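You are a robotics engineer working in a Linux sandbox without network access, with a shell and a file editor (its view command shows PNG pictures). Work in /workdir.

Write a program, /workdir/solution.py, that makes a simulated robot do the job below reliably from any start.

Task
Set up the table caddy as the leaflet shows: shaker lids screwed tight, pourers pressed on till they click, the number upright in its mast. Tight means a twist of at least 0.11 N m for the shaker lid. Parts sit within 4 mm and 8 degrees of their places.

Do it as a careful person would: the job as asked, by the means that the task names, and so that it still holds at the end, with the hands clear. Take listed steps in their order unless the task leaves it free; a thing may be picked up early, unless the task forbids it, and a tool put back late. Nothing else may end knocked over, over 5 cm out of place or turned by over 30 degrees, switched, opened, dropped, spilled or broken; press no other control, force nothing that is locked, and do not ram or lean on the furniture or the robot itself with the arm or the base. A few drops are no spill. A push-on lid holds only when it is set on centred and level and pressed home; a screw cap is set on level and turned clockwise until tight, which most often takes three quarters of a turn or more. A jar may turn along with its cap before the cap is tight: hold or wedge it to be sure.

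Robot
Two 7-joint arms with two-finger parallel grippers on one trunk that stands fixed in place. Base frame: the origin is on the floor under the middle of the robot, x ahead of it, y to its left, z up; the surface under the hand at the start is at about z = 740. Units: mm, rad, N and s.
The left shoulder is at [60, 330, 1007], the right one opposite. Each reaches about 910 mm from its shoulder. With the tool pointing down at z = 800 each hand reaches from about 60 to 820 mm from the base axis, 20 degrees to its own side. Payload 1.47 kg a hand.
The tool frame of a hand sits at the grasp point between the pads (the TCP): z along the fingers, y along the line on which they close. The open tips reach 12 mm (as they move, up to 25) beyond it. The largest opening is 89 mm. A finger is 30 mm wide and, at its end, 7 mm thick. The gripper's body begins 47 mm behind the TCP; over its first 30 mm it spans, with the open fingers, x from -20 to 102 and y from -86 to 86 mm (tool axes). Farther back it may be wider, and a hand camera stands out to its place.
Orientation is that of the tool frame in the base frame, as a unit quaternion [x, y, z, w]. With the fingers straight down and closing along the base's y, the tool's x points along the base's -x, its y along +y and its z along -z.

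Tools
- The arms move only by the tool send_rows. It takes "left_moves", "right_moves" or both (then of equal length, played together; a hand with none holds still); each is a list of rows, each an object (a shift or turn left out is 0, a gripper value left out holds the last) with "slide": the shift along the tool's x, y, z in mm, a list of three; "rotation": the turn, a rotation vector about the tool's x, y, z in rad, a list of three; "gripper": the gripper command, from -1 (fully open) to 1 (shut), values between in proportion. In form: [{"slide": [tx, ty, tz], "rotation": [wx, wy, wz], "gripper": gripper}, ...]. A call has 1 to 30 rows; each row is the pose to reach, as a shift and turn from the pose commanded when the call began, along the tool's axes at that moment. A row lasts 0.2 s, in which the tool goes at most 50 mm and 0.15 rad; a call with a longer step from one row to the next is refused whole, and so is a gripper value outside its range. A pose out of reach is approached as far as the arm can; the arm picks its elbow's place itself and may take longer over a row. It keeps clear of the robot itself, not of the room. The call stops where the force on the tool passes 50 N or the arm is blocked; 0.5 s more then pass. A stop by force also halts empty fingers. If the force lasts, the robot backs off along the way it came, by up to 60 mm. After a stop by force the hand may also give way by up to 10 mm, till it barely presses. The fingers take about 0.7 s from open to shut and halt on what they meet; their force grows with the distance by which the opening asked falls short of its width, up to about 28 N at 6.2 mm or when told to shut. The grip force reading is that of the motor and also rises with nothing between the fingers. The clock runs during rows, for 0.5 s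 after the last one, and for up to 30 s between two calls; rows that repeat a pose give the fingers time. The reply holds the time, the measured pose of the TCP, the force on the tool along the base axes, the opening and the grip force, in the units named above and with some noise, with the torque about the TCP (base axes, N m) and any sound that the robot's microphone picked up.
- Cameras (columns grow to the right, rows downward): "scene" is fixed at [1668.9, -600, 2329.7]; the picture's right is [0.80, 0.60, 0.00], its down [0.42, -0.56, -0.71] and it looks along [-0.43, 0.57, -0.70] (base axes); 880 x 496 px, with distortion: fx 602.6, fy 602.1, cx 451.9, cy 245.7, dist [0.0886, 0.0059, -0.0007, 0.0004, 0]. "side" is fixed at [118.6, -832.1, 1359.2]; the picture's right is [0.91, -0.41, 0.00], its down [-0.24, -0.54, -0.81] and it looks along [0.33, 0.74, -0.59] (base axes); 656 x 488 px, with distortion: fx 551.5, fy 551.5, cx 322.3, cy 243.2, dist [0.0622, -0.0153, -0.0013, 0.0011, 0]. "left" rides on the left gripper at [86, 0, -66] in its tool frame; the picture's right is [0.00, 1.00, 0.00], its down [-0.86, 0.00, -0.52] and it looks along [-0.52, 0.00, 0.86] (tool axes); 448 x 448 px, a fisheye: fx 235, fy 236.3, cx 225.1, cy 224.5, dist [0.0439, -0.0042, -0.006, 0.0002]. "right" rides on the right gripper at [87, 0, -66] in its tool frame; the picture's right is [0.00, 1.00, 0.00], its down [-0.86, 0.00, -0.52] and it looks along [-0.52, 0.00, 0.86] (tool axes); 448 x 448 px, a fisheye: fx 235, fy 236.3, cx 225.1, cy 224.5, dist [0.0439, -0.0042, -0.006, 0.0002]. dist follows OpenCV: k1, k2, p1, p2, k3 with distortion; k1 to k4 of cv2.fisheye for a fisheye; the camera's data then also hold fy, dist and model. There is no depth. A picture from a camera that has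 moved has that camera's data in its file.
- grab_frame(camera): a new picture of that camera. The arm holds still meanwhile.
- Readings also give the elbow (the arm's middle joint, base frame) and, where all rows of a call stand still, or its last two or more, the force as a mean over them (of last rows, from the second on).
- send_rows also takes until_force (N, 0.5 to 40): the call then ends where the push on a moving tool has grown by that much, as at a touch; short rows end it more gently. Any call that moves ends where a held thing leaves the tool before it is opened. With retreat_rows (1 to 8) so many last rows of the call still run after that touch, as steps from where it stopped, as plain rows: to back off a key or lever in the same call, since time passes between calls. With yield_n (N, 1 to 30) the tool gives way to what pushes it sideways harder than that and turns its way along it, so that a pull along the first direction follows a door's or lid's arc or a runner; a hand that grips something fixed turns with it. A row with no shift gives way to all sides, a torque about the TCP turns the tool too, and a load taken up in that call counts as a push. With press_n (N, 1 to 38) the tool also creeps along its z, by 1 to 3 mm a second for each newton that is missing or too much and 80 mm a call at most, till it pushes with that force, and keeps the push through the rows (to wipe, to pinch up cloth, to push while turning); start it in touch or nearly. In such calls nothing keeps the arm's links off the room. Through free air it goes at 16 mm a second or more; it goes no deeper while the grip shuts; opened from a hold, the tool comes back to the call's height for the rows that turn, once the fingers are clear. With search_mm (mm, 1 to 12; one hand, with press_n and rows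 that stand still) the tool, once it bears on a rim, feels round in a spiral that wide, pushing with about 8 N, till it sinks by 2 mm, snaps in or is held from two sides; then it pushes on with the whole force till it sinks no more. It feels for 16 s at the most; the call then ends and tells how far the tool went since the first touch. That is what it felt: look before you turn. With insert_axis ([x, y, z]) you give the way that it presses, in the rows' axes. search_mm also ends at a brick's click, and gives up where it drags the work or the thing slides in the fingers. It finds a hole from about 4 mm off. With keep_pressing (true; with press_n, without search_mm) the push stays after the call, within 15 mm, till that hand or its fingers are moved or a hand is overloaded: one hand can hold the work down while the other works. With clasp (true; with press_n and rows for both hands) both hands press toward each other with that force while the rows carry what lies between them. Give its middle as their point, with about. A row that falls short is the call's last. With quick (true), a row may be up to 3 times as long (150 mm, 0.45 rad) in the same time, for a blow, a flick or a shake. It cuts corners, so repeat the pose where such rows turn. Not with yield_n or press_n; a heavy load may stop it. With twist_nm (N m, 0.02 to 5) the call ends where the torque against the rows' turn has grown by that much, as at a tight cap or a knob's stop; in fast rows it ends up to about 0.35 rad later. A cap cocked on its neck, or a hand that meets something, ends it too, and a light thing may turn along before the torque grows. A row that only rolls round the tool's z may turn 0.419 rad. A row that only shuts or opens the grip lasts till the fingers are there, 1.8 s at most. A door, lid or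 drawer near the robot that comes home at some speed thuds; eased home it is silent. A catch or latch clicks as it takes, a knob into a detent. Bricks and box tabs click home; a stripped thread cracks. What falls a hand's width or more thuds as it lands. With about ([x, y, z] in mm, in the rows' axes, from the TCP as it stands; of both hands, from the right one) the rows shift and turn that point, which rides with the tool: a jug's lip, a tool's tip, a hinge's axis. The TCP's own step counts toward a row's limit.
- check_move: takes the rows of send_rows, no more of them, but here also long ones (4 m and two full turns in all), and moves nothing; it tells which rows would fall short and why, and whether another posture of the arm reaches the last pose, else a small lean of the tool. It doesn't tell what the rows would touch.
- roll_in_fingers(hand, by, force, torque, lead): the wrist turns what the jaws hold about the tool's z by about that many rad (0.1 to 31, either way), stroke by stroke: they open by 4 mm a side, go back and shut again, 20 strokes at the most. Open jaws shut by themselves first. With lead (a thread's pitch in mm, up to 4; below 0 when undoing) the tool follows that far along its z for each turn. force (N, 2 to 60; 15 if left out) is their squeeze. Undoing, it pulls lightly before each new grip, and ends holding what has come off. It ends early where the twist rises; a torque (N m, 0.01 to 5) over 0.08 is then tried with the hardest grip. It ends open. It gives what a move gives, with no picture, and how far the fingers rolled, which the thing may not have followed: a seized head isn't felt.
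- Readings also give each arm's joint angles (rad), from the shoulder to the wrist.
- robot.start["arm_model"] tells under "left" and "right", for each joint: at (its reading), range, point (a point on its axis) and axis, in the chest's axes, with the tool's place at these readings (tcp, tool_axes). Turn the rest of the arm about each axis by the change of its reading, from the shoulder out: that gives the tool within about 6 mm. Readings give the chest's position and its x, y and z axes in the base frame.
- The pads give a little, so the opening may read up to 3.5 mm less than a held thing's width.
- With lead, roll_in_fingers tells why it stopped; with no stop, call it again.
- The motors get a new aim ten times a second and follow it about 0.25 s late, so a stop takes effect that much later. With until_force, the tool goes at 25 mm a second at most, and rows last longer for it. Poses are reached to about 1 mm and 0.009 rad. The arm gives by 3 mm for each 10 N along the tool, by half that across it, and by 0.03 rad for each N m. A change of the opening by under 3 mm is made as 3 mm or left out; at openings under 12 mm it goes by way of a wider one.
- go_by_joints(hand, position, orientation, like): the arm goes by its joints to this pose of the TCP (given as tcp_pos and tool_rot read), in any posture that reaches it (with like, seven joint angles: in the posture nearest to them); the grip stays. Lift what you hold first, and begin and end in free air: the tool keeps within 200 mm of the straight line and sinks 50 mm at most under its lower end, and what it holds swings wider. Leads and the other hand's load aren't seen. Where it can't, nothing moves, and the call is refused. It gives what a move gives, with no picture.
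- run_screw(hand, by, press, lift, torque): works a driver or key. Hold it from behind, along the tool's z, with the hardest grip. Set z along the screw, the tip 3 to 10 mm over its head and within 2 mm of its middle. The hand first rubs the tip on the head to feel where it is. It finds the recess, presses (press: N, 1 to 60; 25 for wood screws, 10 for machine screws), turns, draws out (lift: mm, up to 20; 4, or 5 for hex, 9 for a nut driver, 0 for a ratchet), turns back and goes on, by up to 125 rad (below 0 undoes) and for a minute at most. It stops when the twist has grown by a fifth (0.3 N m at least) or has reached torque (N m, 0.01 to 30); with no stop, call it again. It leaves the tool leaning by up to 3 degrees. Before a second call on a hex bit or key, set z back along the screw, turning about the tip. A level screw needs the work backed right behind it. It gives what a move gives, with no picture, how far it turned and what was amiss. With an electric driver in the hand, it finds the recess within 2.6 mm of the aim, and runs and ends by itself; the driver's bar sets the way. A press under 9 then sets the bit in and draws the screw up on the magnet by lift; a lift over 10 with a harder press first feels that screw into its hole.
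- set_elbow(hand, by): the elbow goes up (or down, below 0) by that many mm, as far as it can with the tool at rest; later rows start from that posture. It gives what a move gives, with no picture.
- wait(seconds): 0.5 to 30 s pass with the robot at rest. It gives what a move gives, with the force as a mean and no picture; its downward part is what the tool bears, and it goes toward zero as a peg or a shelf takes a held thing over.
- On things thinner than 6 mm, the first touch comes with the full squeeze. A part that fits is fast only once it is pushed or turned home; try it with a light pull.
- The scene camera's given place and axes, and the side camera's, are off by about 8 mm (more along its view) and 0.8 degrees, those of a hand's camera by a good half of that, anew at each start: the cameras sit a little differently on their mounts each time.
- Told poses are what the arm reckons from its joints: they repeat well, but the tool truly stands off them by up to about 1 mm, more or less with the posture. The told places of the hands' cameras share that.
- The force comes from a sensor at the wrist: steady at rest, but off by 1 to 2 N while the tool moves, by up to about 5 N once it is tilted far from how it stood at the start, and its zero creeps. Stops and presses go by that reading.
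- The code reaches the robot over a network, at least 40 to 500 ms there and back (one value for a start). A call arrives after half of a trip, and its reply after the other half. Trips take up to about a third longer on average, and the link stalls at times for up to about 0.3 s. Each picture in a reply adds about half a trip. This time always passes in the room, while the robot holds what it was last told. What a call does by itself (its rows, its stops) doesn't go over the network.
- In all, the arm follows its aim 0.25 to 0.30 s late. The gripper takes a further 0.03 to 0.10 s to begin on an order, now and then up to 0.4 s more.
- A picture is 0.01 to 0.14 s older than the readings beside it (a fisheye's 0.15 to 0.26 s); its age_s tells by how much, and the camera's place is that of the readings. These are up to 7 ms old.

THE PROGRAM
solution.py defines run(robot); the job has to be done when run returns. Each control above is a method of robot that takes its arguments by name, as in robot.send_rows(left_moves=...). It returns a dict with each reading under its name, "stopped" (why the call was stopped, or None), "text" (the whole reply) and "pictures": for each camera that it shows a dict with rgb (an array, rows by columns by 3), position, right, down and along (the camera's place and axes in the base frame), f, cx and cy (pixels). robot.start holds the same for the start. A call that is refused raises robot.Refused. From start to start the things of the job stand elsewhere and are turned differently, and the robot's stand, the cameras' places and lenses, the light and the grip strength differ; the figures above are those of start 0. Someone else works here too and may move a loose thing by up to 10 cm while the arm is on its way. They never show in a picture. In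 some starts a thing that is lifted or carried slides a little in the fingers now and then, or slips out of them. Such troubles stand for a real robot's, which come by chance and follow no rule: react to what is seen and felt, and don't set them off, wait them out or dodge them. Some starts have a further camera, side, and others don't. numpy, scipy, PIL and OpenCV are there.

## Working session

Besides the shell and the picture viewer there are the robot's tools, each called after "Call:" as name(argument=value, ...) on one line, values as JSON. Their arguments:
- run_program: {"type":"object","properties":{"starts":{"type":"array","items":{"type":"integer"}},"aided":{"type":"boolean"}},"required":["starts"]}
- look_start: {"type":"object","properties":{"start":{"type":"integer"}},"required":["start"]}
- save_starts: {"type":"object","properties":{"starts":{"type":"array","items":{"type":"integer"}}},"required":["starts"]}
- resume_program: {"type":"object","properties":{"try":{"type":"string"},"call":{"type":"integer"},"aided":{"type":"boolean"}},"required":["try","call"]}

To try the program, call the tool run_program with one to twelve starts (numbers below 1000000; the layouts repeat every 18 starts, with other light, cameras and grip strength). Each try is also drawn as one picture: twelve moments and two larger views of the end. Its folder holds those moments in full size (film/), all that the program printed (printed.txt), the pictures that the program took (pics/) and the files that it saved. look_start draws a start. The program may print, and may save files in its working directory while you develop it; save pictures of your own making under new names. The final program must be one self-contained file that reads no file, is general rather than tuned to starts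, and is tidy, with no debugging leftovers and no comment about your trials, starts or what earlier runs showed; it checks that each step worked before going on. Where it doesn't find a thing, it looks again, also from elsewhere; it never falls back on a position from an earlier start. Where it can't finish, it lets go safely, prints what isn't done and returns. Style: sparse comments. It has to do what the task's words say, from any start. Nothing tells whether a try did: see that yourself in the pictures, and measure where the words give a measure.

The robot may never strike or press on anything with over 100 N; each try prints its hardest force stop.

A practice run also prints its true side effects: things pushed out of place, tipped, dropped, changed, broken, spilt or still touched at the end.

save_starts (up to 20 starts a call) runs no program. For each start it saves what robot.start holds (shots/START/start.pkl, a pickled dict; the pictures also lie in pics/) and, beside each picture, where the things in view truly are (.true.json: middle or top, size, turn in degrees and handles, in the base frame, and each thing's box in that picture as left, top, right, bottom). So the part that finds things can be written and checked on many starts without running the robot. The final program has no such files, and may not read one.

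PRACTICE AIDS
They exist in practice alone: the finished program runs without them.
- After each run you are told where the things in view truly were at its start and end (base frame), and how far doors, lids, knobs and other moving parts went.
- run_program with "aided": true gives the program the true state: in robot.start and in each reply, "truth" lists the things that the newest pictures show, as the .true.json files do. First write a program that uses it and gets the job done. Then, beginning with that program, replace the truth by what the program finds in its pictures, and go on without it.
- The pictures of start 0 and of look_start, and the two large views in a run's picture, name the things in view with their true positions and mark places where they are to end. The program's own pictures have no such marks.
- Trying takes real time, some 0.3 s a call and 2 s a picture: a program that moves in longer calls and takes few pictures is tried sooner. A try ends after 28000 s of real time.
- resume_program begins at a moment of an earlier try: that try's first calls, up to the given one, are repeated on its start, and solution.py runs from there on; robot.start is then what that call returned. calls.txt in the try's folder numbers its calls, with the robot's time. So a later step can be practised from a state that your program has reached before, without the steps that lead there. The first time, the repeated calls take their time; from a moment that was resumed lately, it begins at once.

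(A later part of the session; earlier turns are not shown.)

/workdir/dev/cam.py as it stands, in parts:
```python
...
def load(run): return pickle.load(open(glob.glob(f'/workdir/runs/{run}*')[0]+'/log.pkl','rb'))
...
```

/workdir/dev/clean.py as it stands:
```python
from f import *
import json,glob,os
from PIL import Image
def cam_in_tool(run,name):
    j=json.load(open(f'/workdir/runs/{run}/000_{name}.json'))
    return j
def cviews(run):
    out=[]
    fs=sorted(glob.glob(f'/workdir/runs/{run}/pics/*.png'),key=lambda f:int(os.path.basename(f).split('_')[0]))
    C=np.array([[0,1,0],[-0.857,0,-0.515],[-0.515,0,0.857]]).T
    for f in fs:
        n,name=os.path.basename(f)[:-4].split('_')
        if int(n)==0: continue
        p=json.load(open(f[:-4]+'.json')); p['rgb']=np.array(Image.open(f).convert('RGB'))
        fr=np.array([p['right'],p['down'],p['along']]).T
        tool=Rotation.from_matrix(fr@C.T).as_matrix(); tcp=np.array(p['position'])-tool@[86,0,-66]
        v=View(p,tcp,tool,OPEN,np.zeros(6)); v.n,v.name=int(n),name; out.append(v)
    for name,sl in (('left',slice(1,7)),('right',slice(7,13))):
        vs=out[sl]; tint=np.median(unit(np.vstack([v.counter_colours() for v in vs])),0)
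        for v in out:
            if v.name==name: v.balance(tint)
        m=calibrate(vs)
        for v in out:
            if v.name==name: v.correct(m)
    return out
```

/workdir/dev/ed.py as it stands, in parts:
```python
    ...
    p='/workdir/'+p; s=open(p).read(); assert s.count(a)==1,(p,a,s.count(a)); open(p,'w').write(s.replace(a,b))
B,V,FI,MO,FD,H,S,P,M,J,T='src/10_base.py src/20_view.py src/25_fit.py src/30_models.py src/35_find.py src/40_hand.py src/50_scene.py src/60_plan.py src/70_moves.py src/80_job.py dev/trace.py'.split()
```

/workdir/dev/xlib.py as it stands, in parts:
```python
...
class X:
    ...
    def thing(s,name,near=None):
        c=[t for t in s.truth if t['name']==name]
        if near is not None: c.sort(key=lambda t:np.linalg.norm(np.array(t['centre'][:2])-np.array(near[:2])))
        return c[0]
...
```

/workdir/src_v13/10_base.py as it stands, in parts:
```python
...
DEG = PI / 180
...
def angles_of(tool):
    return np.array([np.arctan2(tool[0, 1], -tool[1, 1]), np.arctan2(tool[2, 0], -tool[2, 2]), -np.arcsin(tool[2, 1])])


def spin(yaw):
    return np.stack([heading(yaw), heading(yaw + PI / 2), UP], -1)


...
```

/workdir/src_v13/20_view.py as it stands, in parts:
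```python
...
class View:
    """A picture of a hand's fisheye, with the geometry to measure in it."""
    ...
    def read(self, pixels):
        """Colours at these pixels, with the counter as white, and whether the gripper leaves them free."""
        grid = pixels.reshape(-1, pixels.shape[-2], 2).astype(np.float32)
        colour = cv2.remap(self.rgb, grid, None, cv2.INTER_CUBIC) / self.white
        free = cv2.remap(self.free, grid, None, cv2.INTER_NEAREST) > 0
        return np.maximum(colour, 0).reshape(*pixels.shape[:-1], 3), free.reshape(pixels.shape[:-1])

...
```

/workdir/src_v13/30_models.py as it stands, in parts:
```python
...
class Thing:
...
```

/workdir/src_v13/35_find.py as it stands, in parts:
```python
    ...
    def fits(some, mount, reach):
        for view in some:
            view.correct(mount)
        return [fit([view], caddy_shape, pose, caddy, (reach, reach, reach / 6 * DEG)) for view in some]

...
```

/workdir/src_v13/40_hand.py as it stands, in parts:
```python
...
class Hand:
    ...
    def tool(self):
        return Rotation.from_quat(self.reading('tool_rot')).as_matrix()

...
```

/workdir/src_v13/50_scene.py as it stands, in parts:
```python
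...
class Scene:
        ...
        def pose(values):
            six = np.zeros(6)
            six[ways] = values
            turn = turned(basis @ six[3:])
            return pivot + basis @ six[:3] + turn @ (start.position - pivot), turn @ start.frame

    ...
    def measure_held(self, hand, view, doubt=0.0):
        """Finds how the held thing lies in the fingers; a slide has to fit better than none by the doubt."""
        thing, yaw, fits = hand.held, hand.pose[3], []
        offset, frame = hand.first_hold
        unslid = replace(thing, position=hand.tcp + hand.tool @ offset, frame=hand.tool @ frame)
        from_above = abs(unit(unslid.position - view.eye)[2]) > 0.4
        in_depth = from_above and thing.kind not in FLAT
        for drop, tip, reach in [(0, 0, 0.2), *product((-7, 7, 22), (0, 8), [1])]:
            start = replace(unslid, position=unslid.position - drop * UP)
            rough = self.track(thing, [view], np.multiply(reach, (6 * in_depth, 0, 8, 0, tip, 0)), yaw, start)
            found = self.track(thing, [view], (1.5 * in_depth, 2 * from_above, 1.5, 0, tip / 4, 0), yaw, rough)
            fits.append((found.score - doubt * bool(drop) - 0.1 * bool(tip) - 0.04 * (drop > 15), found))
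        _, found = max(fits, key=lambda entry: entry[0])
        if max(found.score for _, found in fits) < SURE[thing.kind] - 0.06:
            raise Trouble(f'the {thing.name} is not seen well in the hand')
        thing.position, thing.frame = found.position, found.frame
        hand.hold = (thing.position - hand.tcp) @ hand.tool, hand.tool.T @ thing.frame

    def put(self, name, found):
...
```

View /workdir/runs/077_start220/film.png

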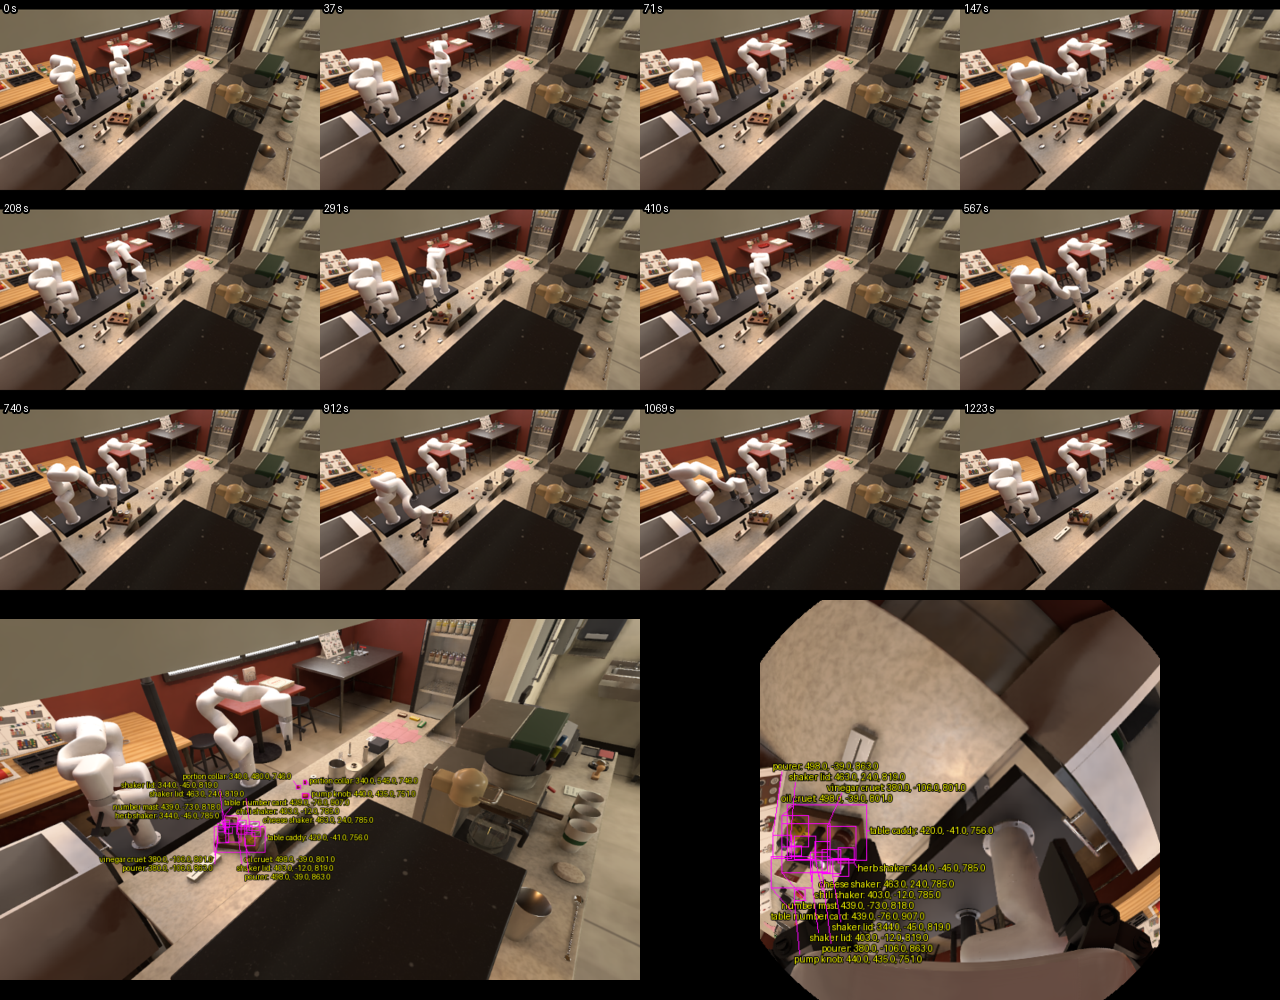

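Call:
run_program(starts=[227,228,229,230,231,232,233,234])

```text
start 227: the program ran to its end; ended at 1101 s after 686 calls; force stops 0; side effects: none; picture: runs/078_start227/film.png
truly, at the start (base frame, mm): table caddy middle [691.0, -72.0, 756.0], turned 91.0 degrees; cheese shaker middle [683.0, 161.0, 777.0], turned -29.0 degrees; chili shaker middle [598.0, 321.0, 777.0], turned -148.0 degrees; herb shaker middle [732.0, 285.0, 777.0], turned 131.0 degrees; oil cruet middle [513.0, 173.0, 793.0], turned 89.0 degrees; vinegar cruet middle [520.0, 30.0, 793.0], turned -72.0 degrees; number mast middle [704.0, -237.0, 815.0], turned -98.0 degrees; table number card middle [692.0, -321.0, 776.0], turned -98.0 degrees; shaker lid middle [743.0, -418.0, 749.0], turned 73.0 degrees; shaker lid middle [849.0, -203.0, 749.0], turned 140.0 degrees; shaker lid middle [572.0, -269.0, 749.0], turned 29.0 degrees; pourer middle [537.0, -151.0, 755.0], turned 42.0 degrees; pourer middle [547.0, -85.0, 755.0], turned 143.0 degrees; number holder middle [697.0, -282.0, 751.0], turned -98.0 degrees
truly, at the end (base frame, mm): table caddy middle [690.0, -72.0, 756.0], turned 91.0 degrees; cheese shaker middle [726.0, -139.0, 785.0], turned -147.0 degrees; chili shaker middle [724.0, -71.0, 785.0], turned -147.0 degrees; herb shaker middle [724.0, -2.0, 785.0], turned -127.0 degrees; oil cruet middle [655.0, -140.0, 801.0], turned 69.0 degrees; vinegar cruet middle [654.0, -4.0, 801.0], turned -72.0 degrees; number mast middle [654.0, -72.0, 818.0], turned -89.0 degrees; table number card middle [656.0, -71.0, 907.0], turned -89.0 degrees; shaker lid middle [724.0, -71.0, 819.0], turned 25.0 degrees; shaker lid middle [724.0, -2.0, 819.0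], turned 143.0 degrees; shaker lid middle [726.0, -139.0, 819.0], turned 161.0 degrees; pourer middle [654.0, -4.0, 863.0], turned 129.0 degrees; pourer middle [655.0, -140.0, 863.0], turned 128.0 degrees; portion collar middle [590.0, 480.0, 746.0], turned -90.0 degrees; portion collar middle [590.0, 545.0, 746.0], turned -90.0 degrees

start 228: the program ran to its end; ended at 1248 s after 695 calls; force stops 0; side effects: none; picture: runs/078_start228/film.png
truly, at the start (base frame, mm): table caddy middle [581.0, -135.0, 756.0], turned -84.0 degrees; cheese shaker middle [505.0, 233.0, 777.0], turned 123.0 degrees; chili shaker middle [607.0, 61.0, 777.0], turned 62.0 degrees; herb shaker middle [418.0, -51.0, 777.0], turned 113.0 degrees; oil cruet middle [526.0, 82.0, 793.0], turned 47.0 degrees; vinegar cruet middle [433.0, 54.0, 793.0], turned -69.0 degrees; number mast middle [539.0, -299.0, 815.0], turned -94.0 degrees; table number card middle [533.0, -383.0, 776.0], turned -94.0 degrees; shaker lid middle [420.0, -286.0, 749.0], turned 84.0 degrees; shaker lid middle [481.0, -526.0, 749.0], turned 39.0 degrees; shaker lid middle [378.0, -364.0, 749.0], turned -144.0 degrees; pourer middle [638.0, -512.0, 755.0], turned 126.0 degrees; pourer middle [405.0, -187.0, 755.0], turned 39.0 degrees; number holder middle [536.0, -343.0, 751.0], turned -94.0 degrees; caddy leaflet middle [788.0, -87.0, 873.0], turned -88.0 degrees; pump knob middle [540.0, 335.0, 751.0], turned -90.0 degrees
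truly, at the end (base frame, mm): table caddy middle [582.0, -135.0, 756.0], turned -84.0 degrees; cheese shaker middle [541.0, -69.0, 785.0], turned 37.0 degrees; chili shaker middle [548.0, -139.0, 785.0], turned -76.0 degrees; herb shaker middle [555.0, -206.0, 785.0], turned -144.0 degrees; oil cruet middle [613.0, -63.0, 801.0], turned 57.0 degrees; vinegar cruet middle [626.0, -198.0, 801.0], turned -68.0 degrees; number mast middle [619.0, -131.0, 818.0], turned -84.0 degrees; table number card middle [618.0, -131.0, 907.0], turned -84.0 degrees; shaker lid middle [548.0, -139.0, 819.0], turned -153.0 degrees; shaker lid middle [541.0, -69.0, 819.0], turned -130.0 degrees; shaker lid middle [555.0, -206.0, 819.0], turned -146.0 degrees; pourer middle [626.0, -198.0, 863.0], turned -63.0 degrees; pourer middle [613.0, -63.0, 863.0], turned 85.0 degrees; portion collar middle [440.0, 445.0, 746.0], turned -90.0 degrees; portion collar middle [440.0, 380.0, 746.0], turned -90.0 degrees; guide bush middle [450.0, 520.0, 747.0], turned -90.0 degrees
Trouble: the cheese is not where it was

start 229: the program ran to its end; ended at 1392 s after 818 calls; force stops 0; side effects: none; picture: runs/078_start229/film.png
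truly, at the start (base frame, mm): table caddy middle [669.0, 116.0, 756.0], turned 92.0 degrees; cheese shaker middle [487.0, 231.0, 777.0], turned 74.0 degrees; chili shaker middle [595.0, 327.0, 777.0], turned -149.0 degrees; herb shaker middle [509.0, 52.0, 777.0], turned -123.0 degrees; oil cruet middle [803.0, 291.0, 793.0], turned -161.0 degrees; vinegar cruet middle [727.0, 329.0, 793.0], turned -54.0 degrees; number mast middle [625.0, -135.0, 815.0], turned -57.0 degrees; table number card middle [672.0, -206.0, 776.0], turned -57.0 degrees; shaker lid middle [825.0, -296.0, 749.0], turned -157.0 degrees; shaker lid middle [520.0, -185.0, 749.0], turned 0.0 degrees; shaker lid middle [571.0, -335.0, 749.0], turned 105.0 degrees; pourer middle [522.0, -53.0, 755.0], turned -34.0 degrees; pourer middle [769.0, -394.0, 755.0], turned 86.0 degrees; number holder middle [650.0, -173.0, 751.0], turned -57.0 degrees; caddy leaflet middle [878.0, 23.0, 873.0], turned -85.0 degrees
truly, at the end (base frame, mm): table caddy middle [667.0, 116.0, 756.0], turned 92.0 degrees; cheese shaker middle [704.0, 50.0, 785.0], turned -54.0 degrees; chili shaker middle [701.0, 118.0, 785.0], turned 35.0 degrees; herb shaker middle [701.0, 186.0, 785.0], turned 36.0 degrees; oil cruet middle [633.0, 47.0, 801.0], turned -131.0 degrees; vinegar cruet middle [629.0, 183.0, 801.0], turned -57.0 degrees; number mast middle [631.0, 115.0, 818.0], turned -88.0 degrees; table number card middle [631.0, 116.0, 907.0], turned 91.0 degrees; shaker lid middle [701.0, 118.0, 819.0], turned 165.0 degrees; shaker lid middle [704.0, 50.0, 819.0], turned 7.0 degrees; shaker lid middle [701.0, 186.0, 819.0], turned 86.0 degrees; pourer middle [633.0, 47.0, 863.0], turned -173.0 degrees; pourer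 middle [629.0, 183.0, 863.0], turned 161.0 degrees; portion collar middle [540.0, 480.0, 746.0], turned -90.0 degrees; portion collar middle [540.0, 545.0, 746.0], turned -90.0 degrees; guide bush middle [550.0, 620.0, 747.0], turned -90.0 degrees
Trouble: the cheese is not where it was

start 230: the program ran to its end; ended at 1508 s after 856 calls; force stops 0; side effects: none; picture: runs/078_start230/film.png
truly, at the start (base frame, mm): table caddy middle [660.0, -37.0, 756.0], turned -81.0 degrees; cheese shaker middle [648.0, 138.0, 777.0], turned 61.0 degrees; chili shaker middle [504.0, 98.0, 777.0], turned -36.0 degrees; herb shaker middle [696.0, 262.0, 777.0], turned -124.0 degrees; oil cruet middle [589.0, 268.0, 793.0], turned -13.0 degrees; vinegar cruet middle [725.0, 161.0, 793.0], turned -11.0 degrees; number mast middle [667.0, -216.0, 815.0], turned -99.0 degrees; table number card middle [654.0, -300.0, 776.0], turned -99.0 degrees; shaker lid middle [515.0, 12.0, 749.0], turned 80.0 degrees; shaker lid middle [567.0, -222.0, 749.0], turned -95.0 degrees; shaker lid middle [497.0, -184.0, 749.0], turned -5.0 degrees; pourer middle [497.0, -111.0, 755.0], turned 86.0 degrees; pourer middle [640.0, -411.0, 755.0], turned 26.0 degrees; number holder middle [660.0, -260.0, 751.0], turned -99.0 degrees
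truly, at the end (base frame, mm): table caddy middle [661.0, -37.0, 756.0], turned -81.0 degrees; cheese shaker middle [618.0, 25.0, 785.0], turned 41.0 degrees; chili shaker middle [628.0, -43.0, 785.0], turned -164.0 degrees; herb shaker middle [638.0, -111.0, 785.0], turned 129.0 degrees; oil cruet middle [689.0, 36.0, 801.0], turned -67.0 degrees; vinegar cruet middle [709.0, -99.0, 801.0], turned -61.0 degrees; number mast middle [697.0, -32.0, 818.0], turned -81.0 degrees; table number card middle [698.0, -31.0, 907.0], turned 99.0 degrees; shaker lid middle [618.0, 25.0, 819.0], turned -30.0 degrees; shaker lid middle [628.0, -43.0, 819.0], turned -32.0 degrees; shaker lid middle [638.0, -111.0, 819.0], turned 119.0 degrees; pourer middle [689.0, 36.0, 863.0], turned 153.0 degrees; pourer middle [709.0, -99.0, 863.0], turned -87.0 degrees; portion collar middle [540.0, 480.0, 746.0], turned -90.0 degrees; portion collar middle [540.0, 545.0, 746.0], turned -90.0 degrees; guide bush middle [550.0, 620.0, 747.0], turned -90.0 degrees
Trouble: the left hand was stopped: stopped in row 3 (left hand): the held thing left the tool; the commanded pose is now the measured one
Trouble: the card cannot be set down as it is held
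Trouble: the card cannot be set down as it is held

start 231: the program ran to its end; ended at 1178 s after 623 calls; force stops 0; side effects: none; picture: runs/078_start231/film.png
truly, at the start (base frame, mm): table caddy middle [455.0, -55.0, 756.0], turned -94.0 degrees; cheese shaker middle [445.0, 192.0, 777.0], turned -73.0 degrees; chili shaker middle [328.0, 71.0, 777.0], turned 16.0 degrees; herb shaker middle [492.0, 275.0, 777.0], turned -109.0 degrees; oil cruet middle [486.0, 102.0, 793.0], turned -147.0 degrees; vinegar cruet middle [343.0, 215.0, 793.0], turned -17.0 degrees; number mast middle [516.0, -218.0, 815.0], turned -89.0 degrees; table number card middle [517.0, -303.0, 776.0], turned -89.0 degrees; shaker lid middle [401.0, -390.0, 749.0], turned 31.0 degrees; shaker lid middle [302.0, -307.0, 749.0], turned -113.0 degrees; shaker lid middle [304.0, -43.0, 749.0], turned 73.0 degrees; pourer middle [606.0, -287.0, 755.0], turned -69.0 degrees; pourer middle [373.0, -198.0, 755.0], turned -4.0 degrees; number holder middle [517.0, -263.0, 751.0], turned -89.0 degrees; caddy leaflet middle [666.0, 65.0, 873.0], turned -92.0 degrees
truly, at the end (base frame, mm): table caddy middle [456.0, -55.0, 756.0], turned -94.0 degrees; cheese shaker middle [425.0, 15.0, 785.0], turned -82.0 degrees; chili shaker middle [421.0, -52.0, 785.0], turned -16.0 degrees; herb shaker middle [417.0, -122.0, 785.0], turned 141.0 degrees; oil cruet middle [498.0, 12.0, 801.0], turned -147.0 degrees; vinegar cruet middle [488.0, -125.0, 801.0], turned -17.0 degrees; number mast middle [493.0, -58.0, 818.0], turned -94.0 degrees; table number card middle [493.0, -58.0, 907.0], turned -94.0 degrees; shaker lid middle [421.0, -52.0, 819.0], turned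 -32.0 degrees; shaker lid middle [417.0, -122.0, 819.0], turned 47.0 degrees; shaker lid middle [425.0, 15.0, 819.0], turned -100.0 degrees; pourer middle [498.0, 12.0, 863.0], turned 140.0 degrees; pourer middle [488.0, -125.0, 863.0], turned 41.0 degrees; portion collar middle [340.0, 480.0, 746.0], turned -90.0 degrees; portion collar middle [340.0, 545.0, 746.0], turned -90.0 degrees; pump knob middle [440.0, 435.0, 751.0], turned -90.0 degrees

start 232: the program ran to its end; ended at 995 s after 597 calls; force stops 0; side effects: none; picture: runs/078_start232/film.png
truly, at the start (base frame, mm): table caddy middle [525.0, -142.0, 756.0], turned -92.0 degrees; cheese shaker middle [432.0, 80.0, 777.0], turned -168.0 degrees; chili shaker middle [379.0, -81.0, 777.0], turned 109.0 degrees; herb shaker middle [455.0, 227.0, 777.0], turned 50.0 degrees; oil cruet middle [592.0, 167.0, 793.0], turned -15.0 degrees; vinegar cruet middle [643.0, -149.0, 793.0], turned -96.0 degrees; number mast middle [567.0, -349.0, 815.0], turned -96.0 degrees; table number card middle [558.0, -434.0, 776.0], turned -96.0 degrees; shaker lid middle [390.0, -518.0, 749.0], turned -91.0 degrees; shaker lid middle [373.0, -221.0, 749.0], turned 50.0 degrees; shaker lid middle [545.0, -557.0, 749.0], turned -152.0 degrees; pourer middle [710.0, -511.0, 755.0], turned 90.0 degrees; pourer middle [653.0, -300.0, 755.0], turned 86.0 degrees; number holder middle [562.0, -394.0, 751.0], turned -96.0 degrees; pump knob middle [540.0, 335.0, 751.0], turned -90.0 degrees; caddy leaflet middle [796.0, -48.0, 873.0], turned -87.0 degrees
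truly, at the end (base frame, mm): table caddy middle [526.0, -142.0, 756.0], turned -92.0 degrees; cheese shaker middle [493.0, -73.0, 785.0], turned -171.0 degrees; chili shaker middle [492.0, -141.0, 785.0], turned 119.0 degrees; herb shaker middle [489.0, -209.0, 785.0], turned 29.0 degrees; oil cruet middle [566.0, -75.0, 801.0], turned -15.0 degrees; vinegar cruet middle [561.0, -211.0, 801.0], turned -96.0 degrees; number mast middle [563.0, -143.0, 818.0], turned -92.0 degrees; table number card middle [563.0, -142.0, 907.0], turned -92.0 degrees; shaker lid middle [489.0, -209.0, 819.0], turned -153.0 degrees; shaker lid middle [493.0, -73.0, 819.0], turned -144.0 degrees; shaker lid middle [492.0, -141.0, 819.0], turned 107.0 degrees; pourer middle [566.0, -75.0, 863.0], turned -51.0 degrees; pourer middle [561.0, -211.0, 863.0], turned -41.0 degrees; portion collar middle [440.0, 445.0, 746.0], turned -90.0 degrees; portion collar middle [440.0, 380.0, 746.0], turned -90.0 degrees; guide bush middle [450.0, 520.0, 747.0], turned -90.0 degrees

start 233: the program ran to its end; ended at 1140 s after 725 calls; force stops 0; side effects: none; picture: runs/078_start233/film.png
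truly, at the start (base frame, mm): table caddy middle [651.0, -31.0, 756.0], turned -97.0 degrees; cheese shaker middle [547.0, 135.0, 777.0], turned -6.0 degrees; chili shaker middle [497.0, 210.0, 777.0], turned 177.0 degrees; herb shaker middle [467.0, 104.0, 777.0], turned -14.0 degrees; oil cruet middle [633.0, 167.0, 793.0], turned 150.0 degrees; vinegar cruet middle [727.0, 251.0, 793.0], turned 134.0 degrees; number mast middle [709.0, -274.0, 815.0], turned -90.0 degrees; table number card middle [708.0, -359.0, 776.0], turned -90.0 degrees; shaker lid middle [552.0, -273.0, 749.0], turned 34.0 degrees; shaker lid middle [598.0, -188.0, 749.0], turned -107.0 degrees; shaker lid middle [439.0, 28.0, 749.0], turned -64.0 degrees; pourer middle [625.0, -433.0, 755.0], turned 94.0 degrees; pourer middle [516.0, -58.0, 755.0], turned 149.0 degrees; pump knob middle [640.0, 385.0, 751.0], turned -90.0 degrees; portion collar middle [540.0, 430.0, 746.0], turned -90.0 degrees
truly, at the end (base frame, mm): table caddy middle [653.0, -31.0, 756.0], turned -96.0 degrees; cheese shaker middle [626.0, 40.0, 785.0], turned -20.0 degrees; chili shaker middle [618.0, -28.0, 785.0], turned 139.0 degrees; herb shaker middle [611.0, -95.0, 785.0], turned -41.0 degrees; oil cruet middle [698.0, 32.0, 801.0], turned 167.0 degrees; vinegar cruet middle [683.0, -103.0, 801.0], turned -177.0 degrees; number mast middle [690.0, -35.0, 818.0], turned -96.0 degrees; table number card middle [691.0, -36.0, 907.0], turned -97.0 degrees; shaker lid middle [618.0, -28.0, 819.0], turned -144.0 degrees; shaker lid middle [611.0, -95.0, 819.0], turned -108.0 degrees; shaker lid middle [626.0, 40.0, 819.0], turned 104.0 degrees; pourer middle [698.0, 32.0, 863.0], turned 145.0 degrees;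 pourer middle [683.0, -103.0, 863.0], turned -99.0 degrees; portion collar middle [540.0, 430.0, 746.0], turned -90.0 degrees; portion collar middle [540.0, 495.0, 746.0], turned -90.0 degrees; guide bush middle [550.0, 570.0, 747.0], turned -90.0 degrees
Trouble: the oil slipped out of the hand

start 234: the program ran to its end; ended at 1264 s after 751 calls; force stops 0; side effects: none; picture: runs/078_start234/film.png
truly, at the start (base frame, mm): table caddy middle [349.0, -108.0, 756.0], turned 173.0 degrees; cheese shaker middle [357.0, 268.0, 777.0], turned 34.0 degrees; chili shaker middle [524.0, 119.0, 777.0], turned 66.0 degrees; herb shaker middle [332.0, 129.0, 777.0], turned -65.0 degrees; oil cruet middle [370.0, 25.0, 793.0], turned 67.0 degrees; vinegar cruet middle [510.0, -9.0, 793.0], turned -47.0 degrees; number mast middle [503.0, -245.0, 815.0], turned -96.0 degrees; table number card middle [494.0, -330.0, 776.0], turned -96.0 degrees; shaker lid middle [322.0, -335.0, 749.0], turned -35.0 degrees; shaker lid middle [577.0, -235.0, 749.0], turned 84.0 degrees; shaker lid middle [410.0, -291.0, 749.0], turned -101.0 degrees; pourer middle [300.0, -265.0, 755.0], turned 7.0 degrees; pourer middle [383.0, -478.0, 755.0], turned 168.0 degrees; caddy leaflet middle [692.0, 30.0, 873.0], turned -88.0 degrees; number holder middle [499.0, -290.0, 751.0], turned -96.0 degrees
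truly, at the end (base frame, mm): table caddy middle [349.0, -110.0, 756.0], turned 173.0 degrees; cheese shaker middle [420.0, -84.0, 785.0], turned -65.0 degrees; chili shaker middle [353.0, -76.0, 785.0], turned 35.0 degrees; herb shaker middle [286.0, -65.0, 785.0], turned -110.0 degrees; oil cruet middle [412.0, -156.0, 801.0], turned 69.0 degrees; vinegar cruet middle [278.0, -137.0, 801.0], turned -45.0 degrees; number mast middle [345.0, -147.0, 818.0], turned 173.0 degrees; table number card middle [345.0, -147.0, 907.0], turned -7.0 degrees; shaker lid middle [353.0, -76.0, 819.0], turned -165.0 degrees; shaker lid middle [420.0, -84.0, 819.0], turned -80.0 degrees; shaker lid middle [286.0, -65.0, 819.0], turned 104.0 degrees; pourer middle [412.0, -156.0, 863.0], turned -131.0 degrees; pourer middle [278.0, -137.0, 863.0], turned -43.0 degrees; portion collar middle [340.0, 480.0, 746.0], turned -90.0 degrees; portion collar middle [340.0, 545.0, 746.0], turned -90.0 degrees; pump knob middle [440.0, 435.0, 751.0], turned -90.0 degrees
Trouble: the cheese slipped out of the hand
```

```bash
cd /workdir && awk 'NR>=60' runs/078_start230/calls.txt | awk '{ if ($4=="grab_frame") printf " [%s] ",$1; else printf "%s",substr($4,1,1); p=$2}' | fold -w 200; echo; ls runs/078_start230/pics | grep png | sort -n | awk -F_ '$1>85' | sed 's/_left.png/L/;s/_right.png/R/' | tr '\n' ' '; cat src/25_fit.py; sed -n 60,110p src/30_models.py
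```

```text
gg [62] gggs [67] gg [70] sgggsgggggs [82] ss [85] sssgs [91] ss [94] sss [98] sgggggsgggggs [112] ss [115] sssggs [122] ss [125] sss [129] sgggggsgggggs [143] ss [146] sssgggs [154] ss [157] sss [161
] ssggs [167] ss [170] sssgggs [178] sssssssssssssssssssssssssssssssssssssssssssssssssss [230] sgggggsgggggs [244] ss [247] sssggs [254] sssssssssssssssssssssssssssssssssssssssssssssssssssssssss [312]
 sssssssssssssss [328] ssggs [334] ss [337] sssggs [344] ssssssssssssssssssssssssssssssssssssssssssssssssssssssss [401] sgggggsgggs [413] ss [416] ssswsgssssssgggs [433] sgs [437] sg [440] ggs [444] s
ggg [449] gggs [454] gg [457] sggsggggs [467] sg [470] ggs [474] sggg [479] gggs [484] gg [487] sggsgggggs [498] ss [501] sssggs [508] ss [511] sss [515] ssggggggs [525] ss [528] sssggs [535] ss [538]
 sss [542] sgggggsgggggs [556] ss [559] sssgggggggs [571] ss [574] sss [578] ssggggs [586] ssssssssssssssssssssggggs [612] ss [615] sssggsssssssggggggggs [637] ss [640] sssgggs [648] ss [651] sss [655
] ssgggs [662] ssssssssssssssgggs [681] ss [684] sssggs [691] sssss [697] sss [701] ssgggs [708] ss [711] sssgg [717] sggggggsssssssgggggggs [740] sgs [744] sg [747] ggs [751] sggg [756] gggs [761] gg
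 [764] sgggsggggs [775] sg [778] ggs [782] sggg [787] gggs [792] gg [795] sggsggggggs [807] ss [810] sssggg [817] sssssssssssss [831] sgggggggggssgg [846] gg [849] gg [852] gggg
087R 102L 105L 112L 116L 121L 137R 140R 148R 152R 156R 172L 175L 184L 188L 192L 199L 202L 211L 268L 283R 286R 293R 356R 373R 379R 382R 389R 450R 462L 465L 483L 487L 490L 494L 500L 505L 508L 518R 521R 525R 530R 536R 539R 550L 553L 561L 564L 568L 578L 581L 589L 592L 596L 610R 613R 626R 629R 633R 641R 668R 671R 694R 697R 705R 708R 712R 719R 739R 742R 749R 755R 759R 767R 770R 776R 799L 803L 806L 811L 816L 821L 824L 835R 838R 842R 847R 852R 855R 868L 871L 878L 892L 908R 911R 914R 

# ---------------------------------------------------------------- fitting outlines to pictures

class Trace:
    """The contrast across each point of an outline, within so many pixels of where it is expected."""

    STEP = 0.5

    def __init__(self, view, edges, reach, hidden=None):
        self.at = view.project(edges[:, 0])
        along = view.project(edges[:, 0] + edges[:, 1]) - self.at
        along /= np.linalg.norm(along, axis=1, keepdims=True) + 1e-9
        self.normal = along[:, ::-1] * [1, -1]
        self.offsets = np.arange(-reach, reach + 0.1, self.STEP)
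        across = self.at[:, None] + self.offsets[:, None] * self.normal[:, None]
        colour, free = view.read(np.array([across + side * along[:, None] for side in (-1.5, 0, 1.5)]))
        colour = colour.mean(0)
        slope = ndimage.gaussian_filter1d(colour, 1.5, axis=1, order=1, mode='nearest') / self.STEP
        level = ndimage.gaussian_filter1d(colour.mean(2), 5, axis=1, mode='nearest') + 0.15
        self.size = np.linalg.norm(slope, axis=2)
        self.free = free[1] & ~hidden(edges[:, 0], view)[:, None] if hidden else free[1]
        self.strength = self.free * self.size / (self.size + 0.07 * level)
        self.seen = self.free[:, len(self.offsets) // 2]
        self.washed_out = self.seen & view.glare(colour[:, np.abs(self.offsets) <= 1]).all(1)

    def support(self, shifts):
        """Sum of the contrast met when the points are shifted by so many pixels (points by trials)."""
        ridge = self.strength - 0.6 * ndimage.uniform_filter1d(self.strength, 13, axis=1, mode='nearest')
        cells = np.clip(np.rint((shifts - self.offsets[0]) / self.STEP).astype(int), 0, len(self.offsets) - 1)
        return np.take_along_axis(np.where(self.free, ridge, 0.1), cells, 1).sum(0)

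    def nearest(self, within):
        """Offset and weight of the best edge near each point."""
        left, here, right = self.size[:, :-2], self.size[:, 1:-1], self.size[:, 2:]
        nearness = np.clip(1 - (self.offsets[1:-1] / within) ** 2, 0, 1)
        merit = (here > left) * (here >= right) * self.strength[:, 1:-1] * nearness
        rows, best = np.arange(len(merit)), merit.argmax(1)
        left, here, right = left[rows, best], here[rows, best], right[rows, best]
        fraction = np.clip(0.5 * (left - right) / np.minimum(left - 2 * here + right, -1e-9), -1, 1)
        return self.offsets[best + 1] + fraction * self.STEP, merit[rows, best] ** 2


@dataclass
class Fit:
    values: np.ndarray
    score: float
    seen: float
    position: np.ndarray
    frame: np.ndarray


def fit(views, shape, pose, start, span, hidden=None):
    """Moves a shape, standing at pose(values), onto the edges of the pictures, within start +- span."""
    values, span = np.array(start, float), np.array(span, float)

    def trace(reach=None):
        position, frame = pose(values)
        nudged = [pose(values + nudge) for nudge in np.diag(span / 100)]
        traces, slopes = [], []
        for view in views:
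            local = shape((view.eye - position) @ frame)
            edges = placed(local, position, frame)
            pixels = view.project(edges[:, 0])
            moved = np.stack([view.project(p + local[:, 0] @ f.T) - pixels for p, f in nudged], 2) * 100
            wide = reach or min(np.ceil(np.percentile(np.linalg.norm(moved, axis=1).sum(1), 90)) + 4, 70)
            traces.append(Trace(view, edges, wide, hidden))
            slopes.append(np.einsum('nik,ni->nk', moved, traces[-1].normal))
        return traces, slopes

    traces, slopes = trace()
    counts = np.clip(np.percentile(np.abs(np.vstack(slopes)), 85, axis=0) / 0.7, 1, 12000 ** (1 / len(span)) / 2)
    trials = np.stack(np.meshgrid(*[np.linspace(-1, 1, 2 * int(n) + 1) for n in counts]), -1).reshape(-1, len(span))
    support = [sum(t.support(s @ some.T) for t, s in zip(traces, slopes))
               for some in np.array_split(trials, len(trials) // 1500 + 1)]
    values += span * trials[np.hstack(support).argmax()]
    for within in (3.0, 2.0, 1.5, 1.5):
        traces, slopes = trace(6)
        offsets, weights = np.hstack([t.nearest(within) for t in traces])
        slope = np.vstack(slopes)
        values += span * np.linalg.solve(slope.T * weights @ slope + 2 * np.eye(len(span)), slope.T * weights @ offsets)
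    seen = np.hstack([t.seen for t in traces])
    telling = seen.sum() - 0.75 * sum(t.washed_out.sum() for t in traces)
    return Fit(values, np.sqrt(weights).sum() / max(telling, 15), seen.mean() * len(views), *pose(values))
    return np.vstack(borders + [flanks([(radius, low), (radius, high)], eye)])


def shaker_shape(eye):
    return np.vstack([ring(18.35, 66.5, step=1.5), label_shape(eye, 'shaker')])


def cruet_shape(eye):
    shoulder = [facing(ring(21, 71), eye, -1)] if eye[2] > 83 + 2 * np.hypot(*eye[:2]) else []
    return np.vstack([ring(12.5, 83, step=1.5), label_shape(eye, 'cruet')] + shoulder)


def lying_jar_shape(eye, kind):
    _, low, high = LABELS[kind]
    filling = silhouette(FILLINGS[kind], eye)
    return np.vstack([filling[(filling[:, 0, 2] < low - 1) | (filling[:, 0, 2] > high + 1)], label_shape(eye, kind)])


def lid_shape(eye):
    return np.vstack([ring(2.3, hole[2], hole[:2]) for hole in LID_HOLES] + [silhouette(LID_BODY, eye, 3)])


def cup_shape(eye):
    """A lid that is not upright."""
    rim = [ring(22.5, step=3)] if eye[2] < 0 else []
    return np.vstack(rim + [silhouette(LID_BODY, eye, 3)])


def pourer_shape(eye):
    return np.vstack([silhouette(CAP_BODY, eye), flanks([(3.2, 24), (2.1, 42)], eye)])


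def end_edges(eye, x, width, heights):
    """The short edges across a flat thing's near end, densely, as they alone tell where it is along its length."""
    in_sight, x = abs(eye[0]) > x + 2 * abs(eye[1]), np.copysign(x, eye[0])
    return [line((x, -width / 2, z), (x, width / 2, z), width / 9) for z in heights if in_sight]


def mast_shape(eye):
    post = np.vstack([silhouette(block(20, 12, 0, 123), eye, 3), *end_edges(eye, 10, 10, [0])])
    rays = eye - post[:, 0]
    by_head = post[:, 0] + rays * (141 - post[:, 0, 2:]) / np.maximum(rays[:, 2:], 1)
    slot = [oblong(62, 4, 141, step=2)] if eye[2] > 141 + 2 * abs(eye[1]) else []
    return np.vstack([silhouette(block(68, 12, 123, 141), eye), *end_edges(eye, 34, 10, (123, 141)), *slot,
                      post[(post[:, 0, 2] < 121) & (np.abs(by_head[:, :2]) > (34, 6)).any(1)]])


def card_shape(eye):
    return np.vstack([silhouette(block(60, 3, 0, 62), eye), *end_edges(eye, 30, 2, (0, 62))])
```

```bash
cd /workdir && for d in runs/04[3-9]_* runs/063_*; do [ -f $d/notes.txt ] && awk -v d=$(basename $d) '/TAKE card/{l=$0; sub(/.*lean/,"lean",l); sub(/ set.*/,"",l)} /HELD.* card/{s=$0; sub(/.*card v/,"v",s); print d,l,substr(s,1,80)}' $d/notes.txt; done | sort -k3,3n | cut -c1-130; cat dev/f.py | head -40; grep -n "def silhouette" -A22 src/30_models.py
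```

```text
043_start166 lean 0 v 73 0.75 0.73 0.75 0.75 0.67 0.61 0.68 d [-0.  -0.  -2.9] 
043_start167 lean 0 v 88 0.73 0.73 0.67 0.73 0.66 0.52 0.68 d [ 0.  -0.6  0.5] 
043_start172 lean 0 v 85 0.73 0.73 0.73 0.73 0.72 0.57 0.67 d [-0.   0.1  0.8] 
043_start172 lean 0 v 86 0.73 0.73 0.71 0.71 0.66 0.56 0.67 d [0.  0.3 1.4] 
043_start173 lean 0 v 73 0.85 0.85 0.83 0.85 0.75 0.57 0.75 d [-0.   0.2 -2.2] 
044_start162 lean 0 v 87 0.76 0.77 0.72 0.79 0.72 0.67 0.68 d [ 0.   0.2 -0.3] 
044_start165 lean 0 v 86 0.81 0.81 0.80 0.81 0.80 0.60 0.75 d [ 0.  -0.7  1.1] 
044_start174 lean 0 v 168 0.83 0.83 0.84 0.83 0.83 0.62 0.73 d [ 0.  -0.   0.3] 
044_start177 lean 0 v 71 0.84 0.84 0.75 0.84 0.76 0.68 0.76 d [ 0.   0.8 -0.9] 
044_start178 lean 0 v 69 0.80 0.80 0.79 0.80 0.72 0.60 0.73 d [-0.  -0.4 -1.4] 
047_start180 lean 0 v 71 0.84 0.84 0.82 0.82 0.82 0.69 0.76 d [ 0.  -0.6 -0.6] 
047_start183 lean 0 v 85 0.81 0.81 0.80 0.75 0.70 0.62 0.70 d [-0.  -0.5  1.9] 
047_start183 lean 0 v 86 0.81 0.81 0.79 0.79 0.72 0.66 0.69 d [-0.  -0.2  0.7] 
047_start183 lean 0 v 87 0.81 0.81 0.72 0.81 0.69 0.61 0.71 d [-0.  -0.6 -0.2] 
047_start184 lean 0 v 73 0.74 0.74 0.71 0.74 0.67 0.57 0.70 d [-0.  -0.6  0.1] 
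047_start185 lean 0 v 88 0.76 0.76 0.76 0.76 0.76 0.58 0.64 d [-0.   0.1 -4. ] 
047_start187 lean 0 v 122 0.72 0.72 0.72 0.72 0.72 0.58 0.66 d [-0.  -0.1 -3.2] 
048_start190 lean 0 v 71 0.70 0.70 0.71 0.70 0.71 0.61 0.67 d [-0.   0.1  1.1] 
048_start191 lean 0 v 73 0.85 0.85 0.82 0.85 0.75 0.59 0.73 d [ 0.  -1.1  0.6] 
048_start192 lean 0 v 71 0.75 0.75 0.74 0.68 0.74 0.51 0.70 d [0.  0.3 1. ] 
048_start195 lean 0 v 85 0.77 0.77 0.78 0.77 0.78 0.57 0.68 d [0.  0.1 1.1] 
049_start196 lean 0 v 69 0.85 0.85 0.73 0.85 0.73 0.48 0.39 d [-0.  -0.7  0.5] 
049_start198 lean 0 v 71 0.79 0.67 0.70 0.79 0.70 0.63 0.65 d [ 0.  -0.6 -4.1] 
049_start202 lean 0 v 85 0.80 0.80 0.78 0.80 0.73 0.67 0.73 d [ 0.  -0.7 -0.2] 
063_start203 lean 0 v 73 0.78 0.79 0.74 0.74 0.69 0.43 0.53 d [ 0.   1.3 -1.7] 
063_start205 lean 0 v 83 0.73 0.73 0.73 0.73 0.73 0.58 0.71 d [ 0.  -0.3 -0.6] 
063_start209 lean 0 v 73 0.65 0.67 0.81 0.81 0.81 0.71 0.71 d [-0.   0.5 -5.8] 
063_start209 lean 0 v 74 0.86 0.86 0.76 0.86 0.76 0.71 0.77 d [ 0.   0.5 -0.8] 
063_start210 lean 0 v 71 0.82 0.82 0.85 0.82 0.74 0.62 0.74 d [-0.   0.2 -1.3] 
043_start170 lean 8 v 71 0.80 0.80 0.80 0.80 0.80 0.46 0.67 d [-0.  -0.2 -1.4] 
044_start164 lean 8 v 101 0.80 0.80 0.81 0.80 0.80 0.54 0.71 d [ 0.  -0.6 -0.4] 
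047_start182 lean 8 v 73 0.81 0.81 0.72 0.81 0.71 0.57 0.65 d [-0.  -0.5  2. ] 
048_start188 lean 8 v 71 0.74 0.74 0.77 0.74 0.78 0.65 0.66 d [-0.   0.2 -0.9] 
049_start200 lean 8 v 86 0.80 0.80 0.74 0.80 0.73 0.55 0.71 d [-0.  -0.7 -2.9] 
063_start206 lean 8 v 87 0.86 0.86 0.76 0.86 0.78 0.71 0.77 d [-0.   0.3 -0.4] 
043_start168 lean 16 v 71 0.84 0.84 0.89 0.84 0.87 0.70 0.79 d [ 0.   0.1 -4.5] 
043_start168 lean 16 v 72 0.87 0.87 0.87 0.87 0.87 0.62 0.78 d [-0.  -0.1 -0.9] 
044_start163 lean 16 v 73 0.89 0.89 0.77 0.89 0.77 0.63 0.74 d [ 0.  -0.6  5.6] 
044_start163 lean 16 v 74 0.75 0.89 0.75 0.58 0.71 0.40 0.42 d [-0.  -1.6  9.4] 
044_start163 lean 16 v 75 0.89 0.89 0.87 0.89 0.77 0.68 0.78 d [-0.   0.2 -1.8] 
044_start163 lean 16 v 76 0.89 0.89 0.87 0.89 0.83 0.60 0.77 d [-0.   0.1 -0.9] 
046_start6 lean 16 v 56 0.88 0.88 0.78 0.88 0.80 0.62 0.78 d [ 0.  -0.3  2.2] err [ 0.7 -0.3  2.6] 
047_start181 lean 16 v 87 0.73 0.73 0.79 0.72 0.79 0.72 0.73 d [-0.  -0.1 -4.5] 
047_start181 lean 16 v 88 0.85 0.85 0.85 0.85 0.85 0.50 0.78 d [-0.  -0.8  3.5] 
047_start181 lean 16 v 89 0.81 0.81 0.82 0.81 0.84 0.47 0.75 d [-0.  -0.5  0.1] 
047_start186 lean 16 v 71 0.88 0.89 0.79 0.89 0.79 0.62 0.78 d [-0.  -0.4  2.1] 
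049_start197 lean 16 v 83 0.85 0.85 0.84 0.85 0.84 0.46 0.70 d [0.  0.4 1.4] 
049_start199 lean 16 v 87 0.87 0.87 0.83 0.87 0.87 0.52 0.81 d [ 0.  -0.5  0.8] 
043_start171 lean 24 v 87 0.86 0.86 0.87 0.86 0.77 0.57 0.73 d [0.  0.3 5.1] 
043_start171 lean 24 v 88 0.58 0.88 0.85 0.57 0.75 0.44 0.72 d [ 0.   0.  17.9] 
043_start171 lean 24 v 89 0.86 0.86 0.86 0.86 0.74 0.60 0.76 d [-0.   0.6  4.5] 
043_start171 lean 24 v 90 0.86 0.86 0.86 0.86 0.86 0.56 0.74 d [-0.   0.3  2.8] 
049_start189 lean 24 v 90 0.83 0.83 0.85 0.83 0.85 0.83 0.76 d [ 0.  -0.1 -1.3] 
063_start207 lean 24 v 73 0.88 0.88 0.86 0.88 0.79 0.66 0.78 d [ 0.  -0.8  5.1] 
063_start207 lean 24 v 74 0.85 0.86 0.85 0.86 0.78 0.60 0.86 d [ 0.  -0.2  6.3] 
063_start207 lean 24 v 75 0.85 0.85 0.86 0.85 0.78 0.56 0.76 d [-0.   0.8  3. ] 
048_start193 lean 32 v 107 0.85 0.85 0.86 0.85 0.86 0.84 0.79 d [-0. -0.  0.] 
048_start194 lean 32 v 71 0.78 0.78 0.79 0.78 0.79 0.78 0.80 d [-0.   0.3 -2.9] 
from h import *
def rdir(r): return sorted(glob.glob(f'/workdir/runs/{r}*'))[0]
def _all(f):
    f=open(f,'rb'); L=[]
    while f.peek(1): L+=pickle.load(f)
    return L
def load_run(r):
    d=rdir(r); L=sum((_all(f) for f in sorted(glob.glob(d+'/log*.pkl'))),[]); F=pickle.load(open(d+'/fits.pkl','rb')); return L,F
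def rview(L,i):
    e=L[i]; v=mkview(e,{e['cam']:e['mount']}); v.white=e['white']; v.index=i; return v
def scene_of(f):
    sc=Scene(); sc.things=[Thing(*t) for t in f['things']]; t=Thing(f['name'],f['kind'],*f['start']); sc.things.append(t); return sc,t
def showfit(L,f,size=200,zoom=2,raw=False,pos=None,fr=None):
    v=rview(L,f['view']); pos=f['position'] if pos is None else pos; fr=f['frame'] if fr is None else fr
    e=placed(shape_of(f["kind"],Thing("",f["kind"],pos,fr).pitch)((v.eye-pos)@fr),pos,fr); sc,t=scene_of(f); ok=~sc.hidden(t)(e[:,0],v)&v.colours(e[:,0])[1]
    return crop(v,e[:,0].mean(0),size,zoom,[] if raw else [(e[ok,0],(255,0,255)),(e[~ok,0],(0,160,255))])
if __name__=='__main__':
    r,size,zoom,cols,*idx=sys.argv[1:]; L,F=load_run(r); ims=[]
    for i in idx:
        raw=i.endswith('r'); k=int(i.rstrip('r')); ims.append(label(showfit(L,F[k],int(size),int(zoom),raw),f"{k} {F[k]['name']} {F[k]['score']:.2f}"))
    mont(ims,int(cols))
23:def silhouette(corners, eye, step=2.0):
24-    """Outline of the convex body with these corners."""
25-    rays = corners - eye
26-    along = rays.mean(0) / np.linalg.norm(rays.mean(0))
27-    across = np.linalg.svd(along[None])[2][1:]
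28-    order = cv2.convexHull((rays @ across.T / (rays @ along)[:, None]).astype(np.float32), returnPoints=False)[:, 0]
29-    return np.vstack([line(a, b, step) for a, b in zip(corners[order], corners[np.roll(order, -1)])])
30-
31-
32-def round_body(*profile):
33-    return np.vstack([ring(radius, z)[:, 0] for radius, z in profile])
34-
35-
36-def block(length, width, low, high):
37-    return np.array([(a * length / 2, b * width / 2, z) for a in (-1, 1) for b in (-1, 1) for z in (low, high)])
38-
39-
40-def flanks(profile, eye):
41-    edges = silhouette(round_body(*profile), eye)
42-    return edges[np.abs(edges[:, 1, 2]) > 0.3]
43-
44-
45-LID_BODY = round_body((23.5, 0), (23.5, 13), (22, 16), (15, 18))
```

```bash
cd /workdir && python3 - <<'EOF'
def rep(p,a,b):
    s=open(p).read(); assert s.count(a)==1,(p,a,s.count(a)); open(p,'w').write(s.replace(a,b))
S='src/50_scene.py'
rep(S,"""        for drop, tip, reach in [(0, 0, 0.2), *product((-7, 7, 22), (0, 8), [1])]:
""","""        # A card shows only a large slide, and none at all to a leaning hand that looks straight down its edge.
        drops = () if thing.kind == 'card' and hand.picked[4] > 20 * DEG else (-7, 7, 22)
        for drop, tip, reach in [(0, 0, 0.2), *product(drops, (0, 8), [1])]:
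""")
rep(S,"""is not seen well in the hand')
""","""is not seen well in the hand')
        if thing.kind == 'card' and found is fits[0][1]:
            found.position[2] = unslid.position[2]
""")
EOF
cd dev && head -12 h.py | cut -c1-200; cat > /tmp/w.py <<'EOF'
from clean import *
from types import SimpleNamespace as NS
for run,gi,ns in ('074_start212',683,(689,704,726,778,810)),('078_start230',770,(776,)):
    V={v.n:v for v in cviews(run)}
    g=V[gi]; card=Thing('card','card',np.array([654,-300,745.]),spin(angles_of(g.tool)[0]))
    hold=((card.position-g.tcp)@g.tool, g.tool.T@card.frame); hold[0][1]=0
    for n in ns:
        o=V[n]; p=json.load(open(f'/workdir/runs/{run}/pics/{n}_right.json')); p['rgb']=o.rgb
        v=View(p,o.tcp,o.tool,2.0,np.zeros(6)); v.eye,v.frame,v.white=o.eye,o.frame,o.white
        for lean in 0,32:
            sc=Scene([card]); S=[]; tr=sc.track
            def track(*a): r=tr(*a); S.append(r.score); return r
            sc.track=track
            h=NS(held=card,pose=np.r_[v.tcp,angles_of(v.tool)[:2]],first_hold=hold,tcp=v.tcp,tool=v.tool,picked=[0,0,0,0,lean*DEG])
            try: sc.measure_held(h,v,0.07)
            except Trouble as e: print(e)
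            print(run,n,lean,np.round(S[1::2],2),((card.position-v.tcp-v.tool@hold[0])@spin(h.pose[3])).round(1))
EOF
PYTHONPATH=.:$PYTHONPATH python3 /tmp/w.py
```

```text
import sys,time,pickle,glob
sys.path.insert(0,'/workdir/dev')
from build import source
from data import *
open('/tmp/sol.py','w').write(source()); sys.path.insert(0,'/tmp')
from sol import *
import sol
def mkview(e,mount=None):
    h=e['cam']; s=e['state']
    v=View(e['pic'],np.array(s[h+'_tcp_pos'],float),Rotation.from_quat(s[h+'_tool_rot']).as_matrix(),s[h+'_grip_width'],np.zeros(6) if mount is None else mount[h]); v.hand=h; v.tag=e['tag']; v.truth=e
    return v
def rload(r): return pickle.load(open(glob.glob(f'/workdir/runs/{r}*')[0]+'/log.pkl','rb'))
074_start212 689 0 [0.76 0.78 0.8  0.77 0.81 0.77 0.81] [-0.  -0.9 -0. ]
074_start212 689 32 [0.76] [-0.  -0.9 -0. ]
074_start212 704 0 [0.73 0.76 0.85 0.74 0.66 0.74 0.66] [-0. -1. -0.]
074_start212 704 32 [0.73] [-0. -1. -0.]
074_start212 726 0 [0.77 0.77 0.67 0.75 0.81 0.75 0.81] [-0.  -0.8  0. ]
074_start212 726 32 [0.77] [-0.  -0.8  0. ]
074_start212 778 0 [0.78 0.8  0.81 0.79 0.8  0.79 0.8 ] [ 0.  -0.8 -0. ]
074_start212 778 32 [0.78] [ 0.  -0.8 -0. ]
074_start212 810 0 [0.81 0.87 0.89 0.87 0.9  0.88 0.9 ] [ 0.  -0.6  0. ]
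074_start212 810 32 [0.81] [ 0.  -0.6  0. ]
078_start230 776 0 [0.51 0.51 0.72 0.46 0.67 0.45 0.66] [-5.4  0.2 -6.4]
078_start230 776 32 [0.51] [-0.   0.2 -0. ]
```

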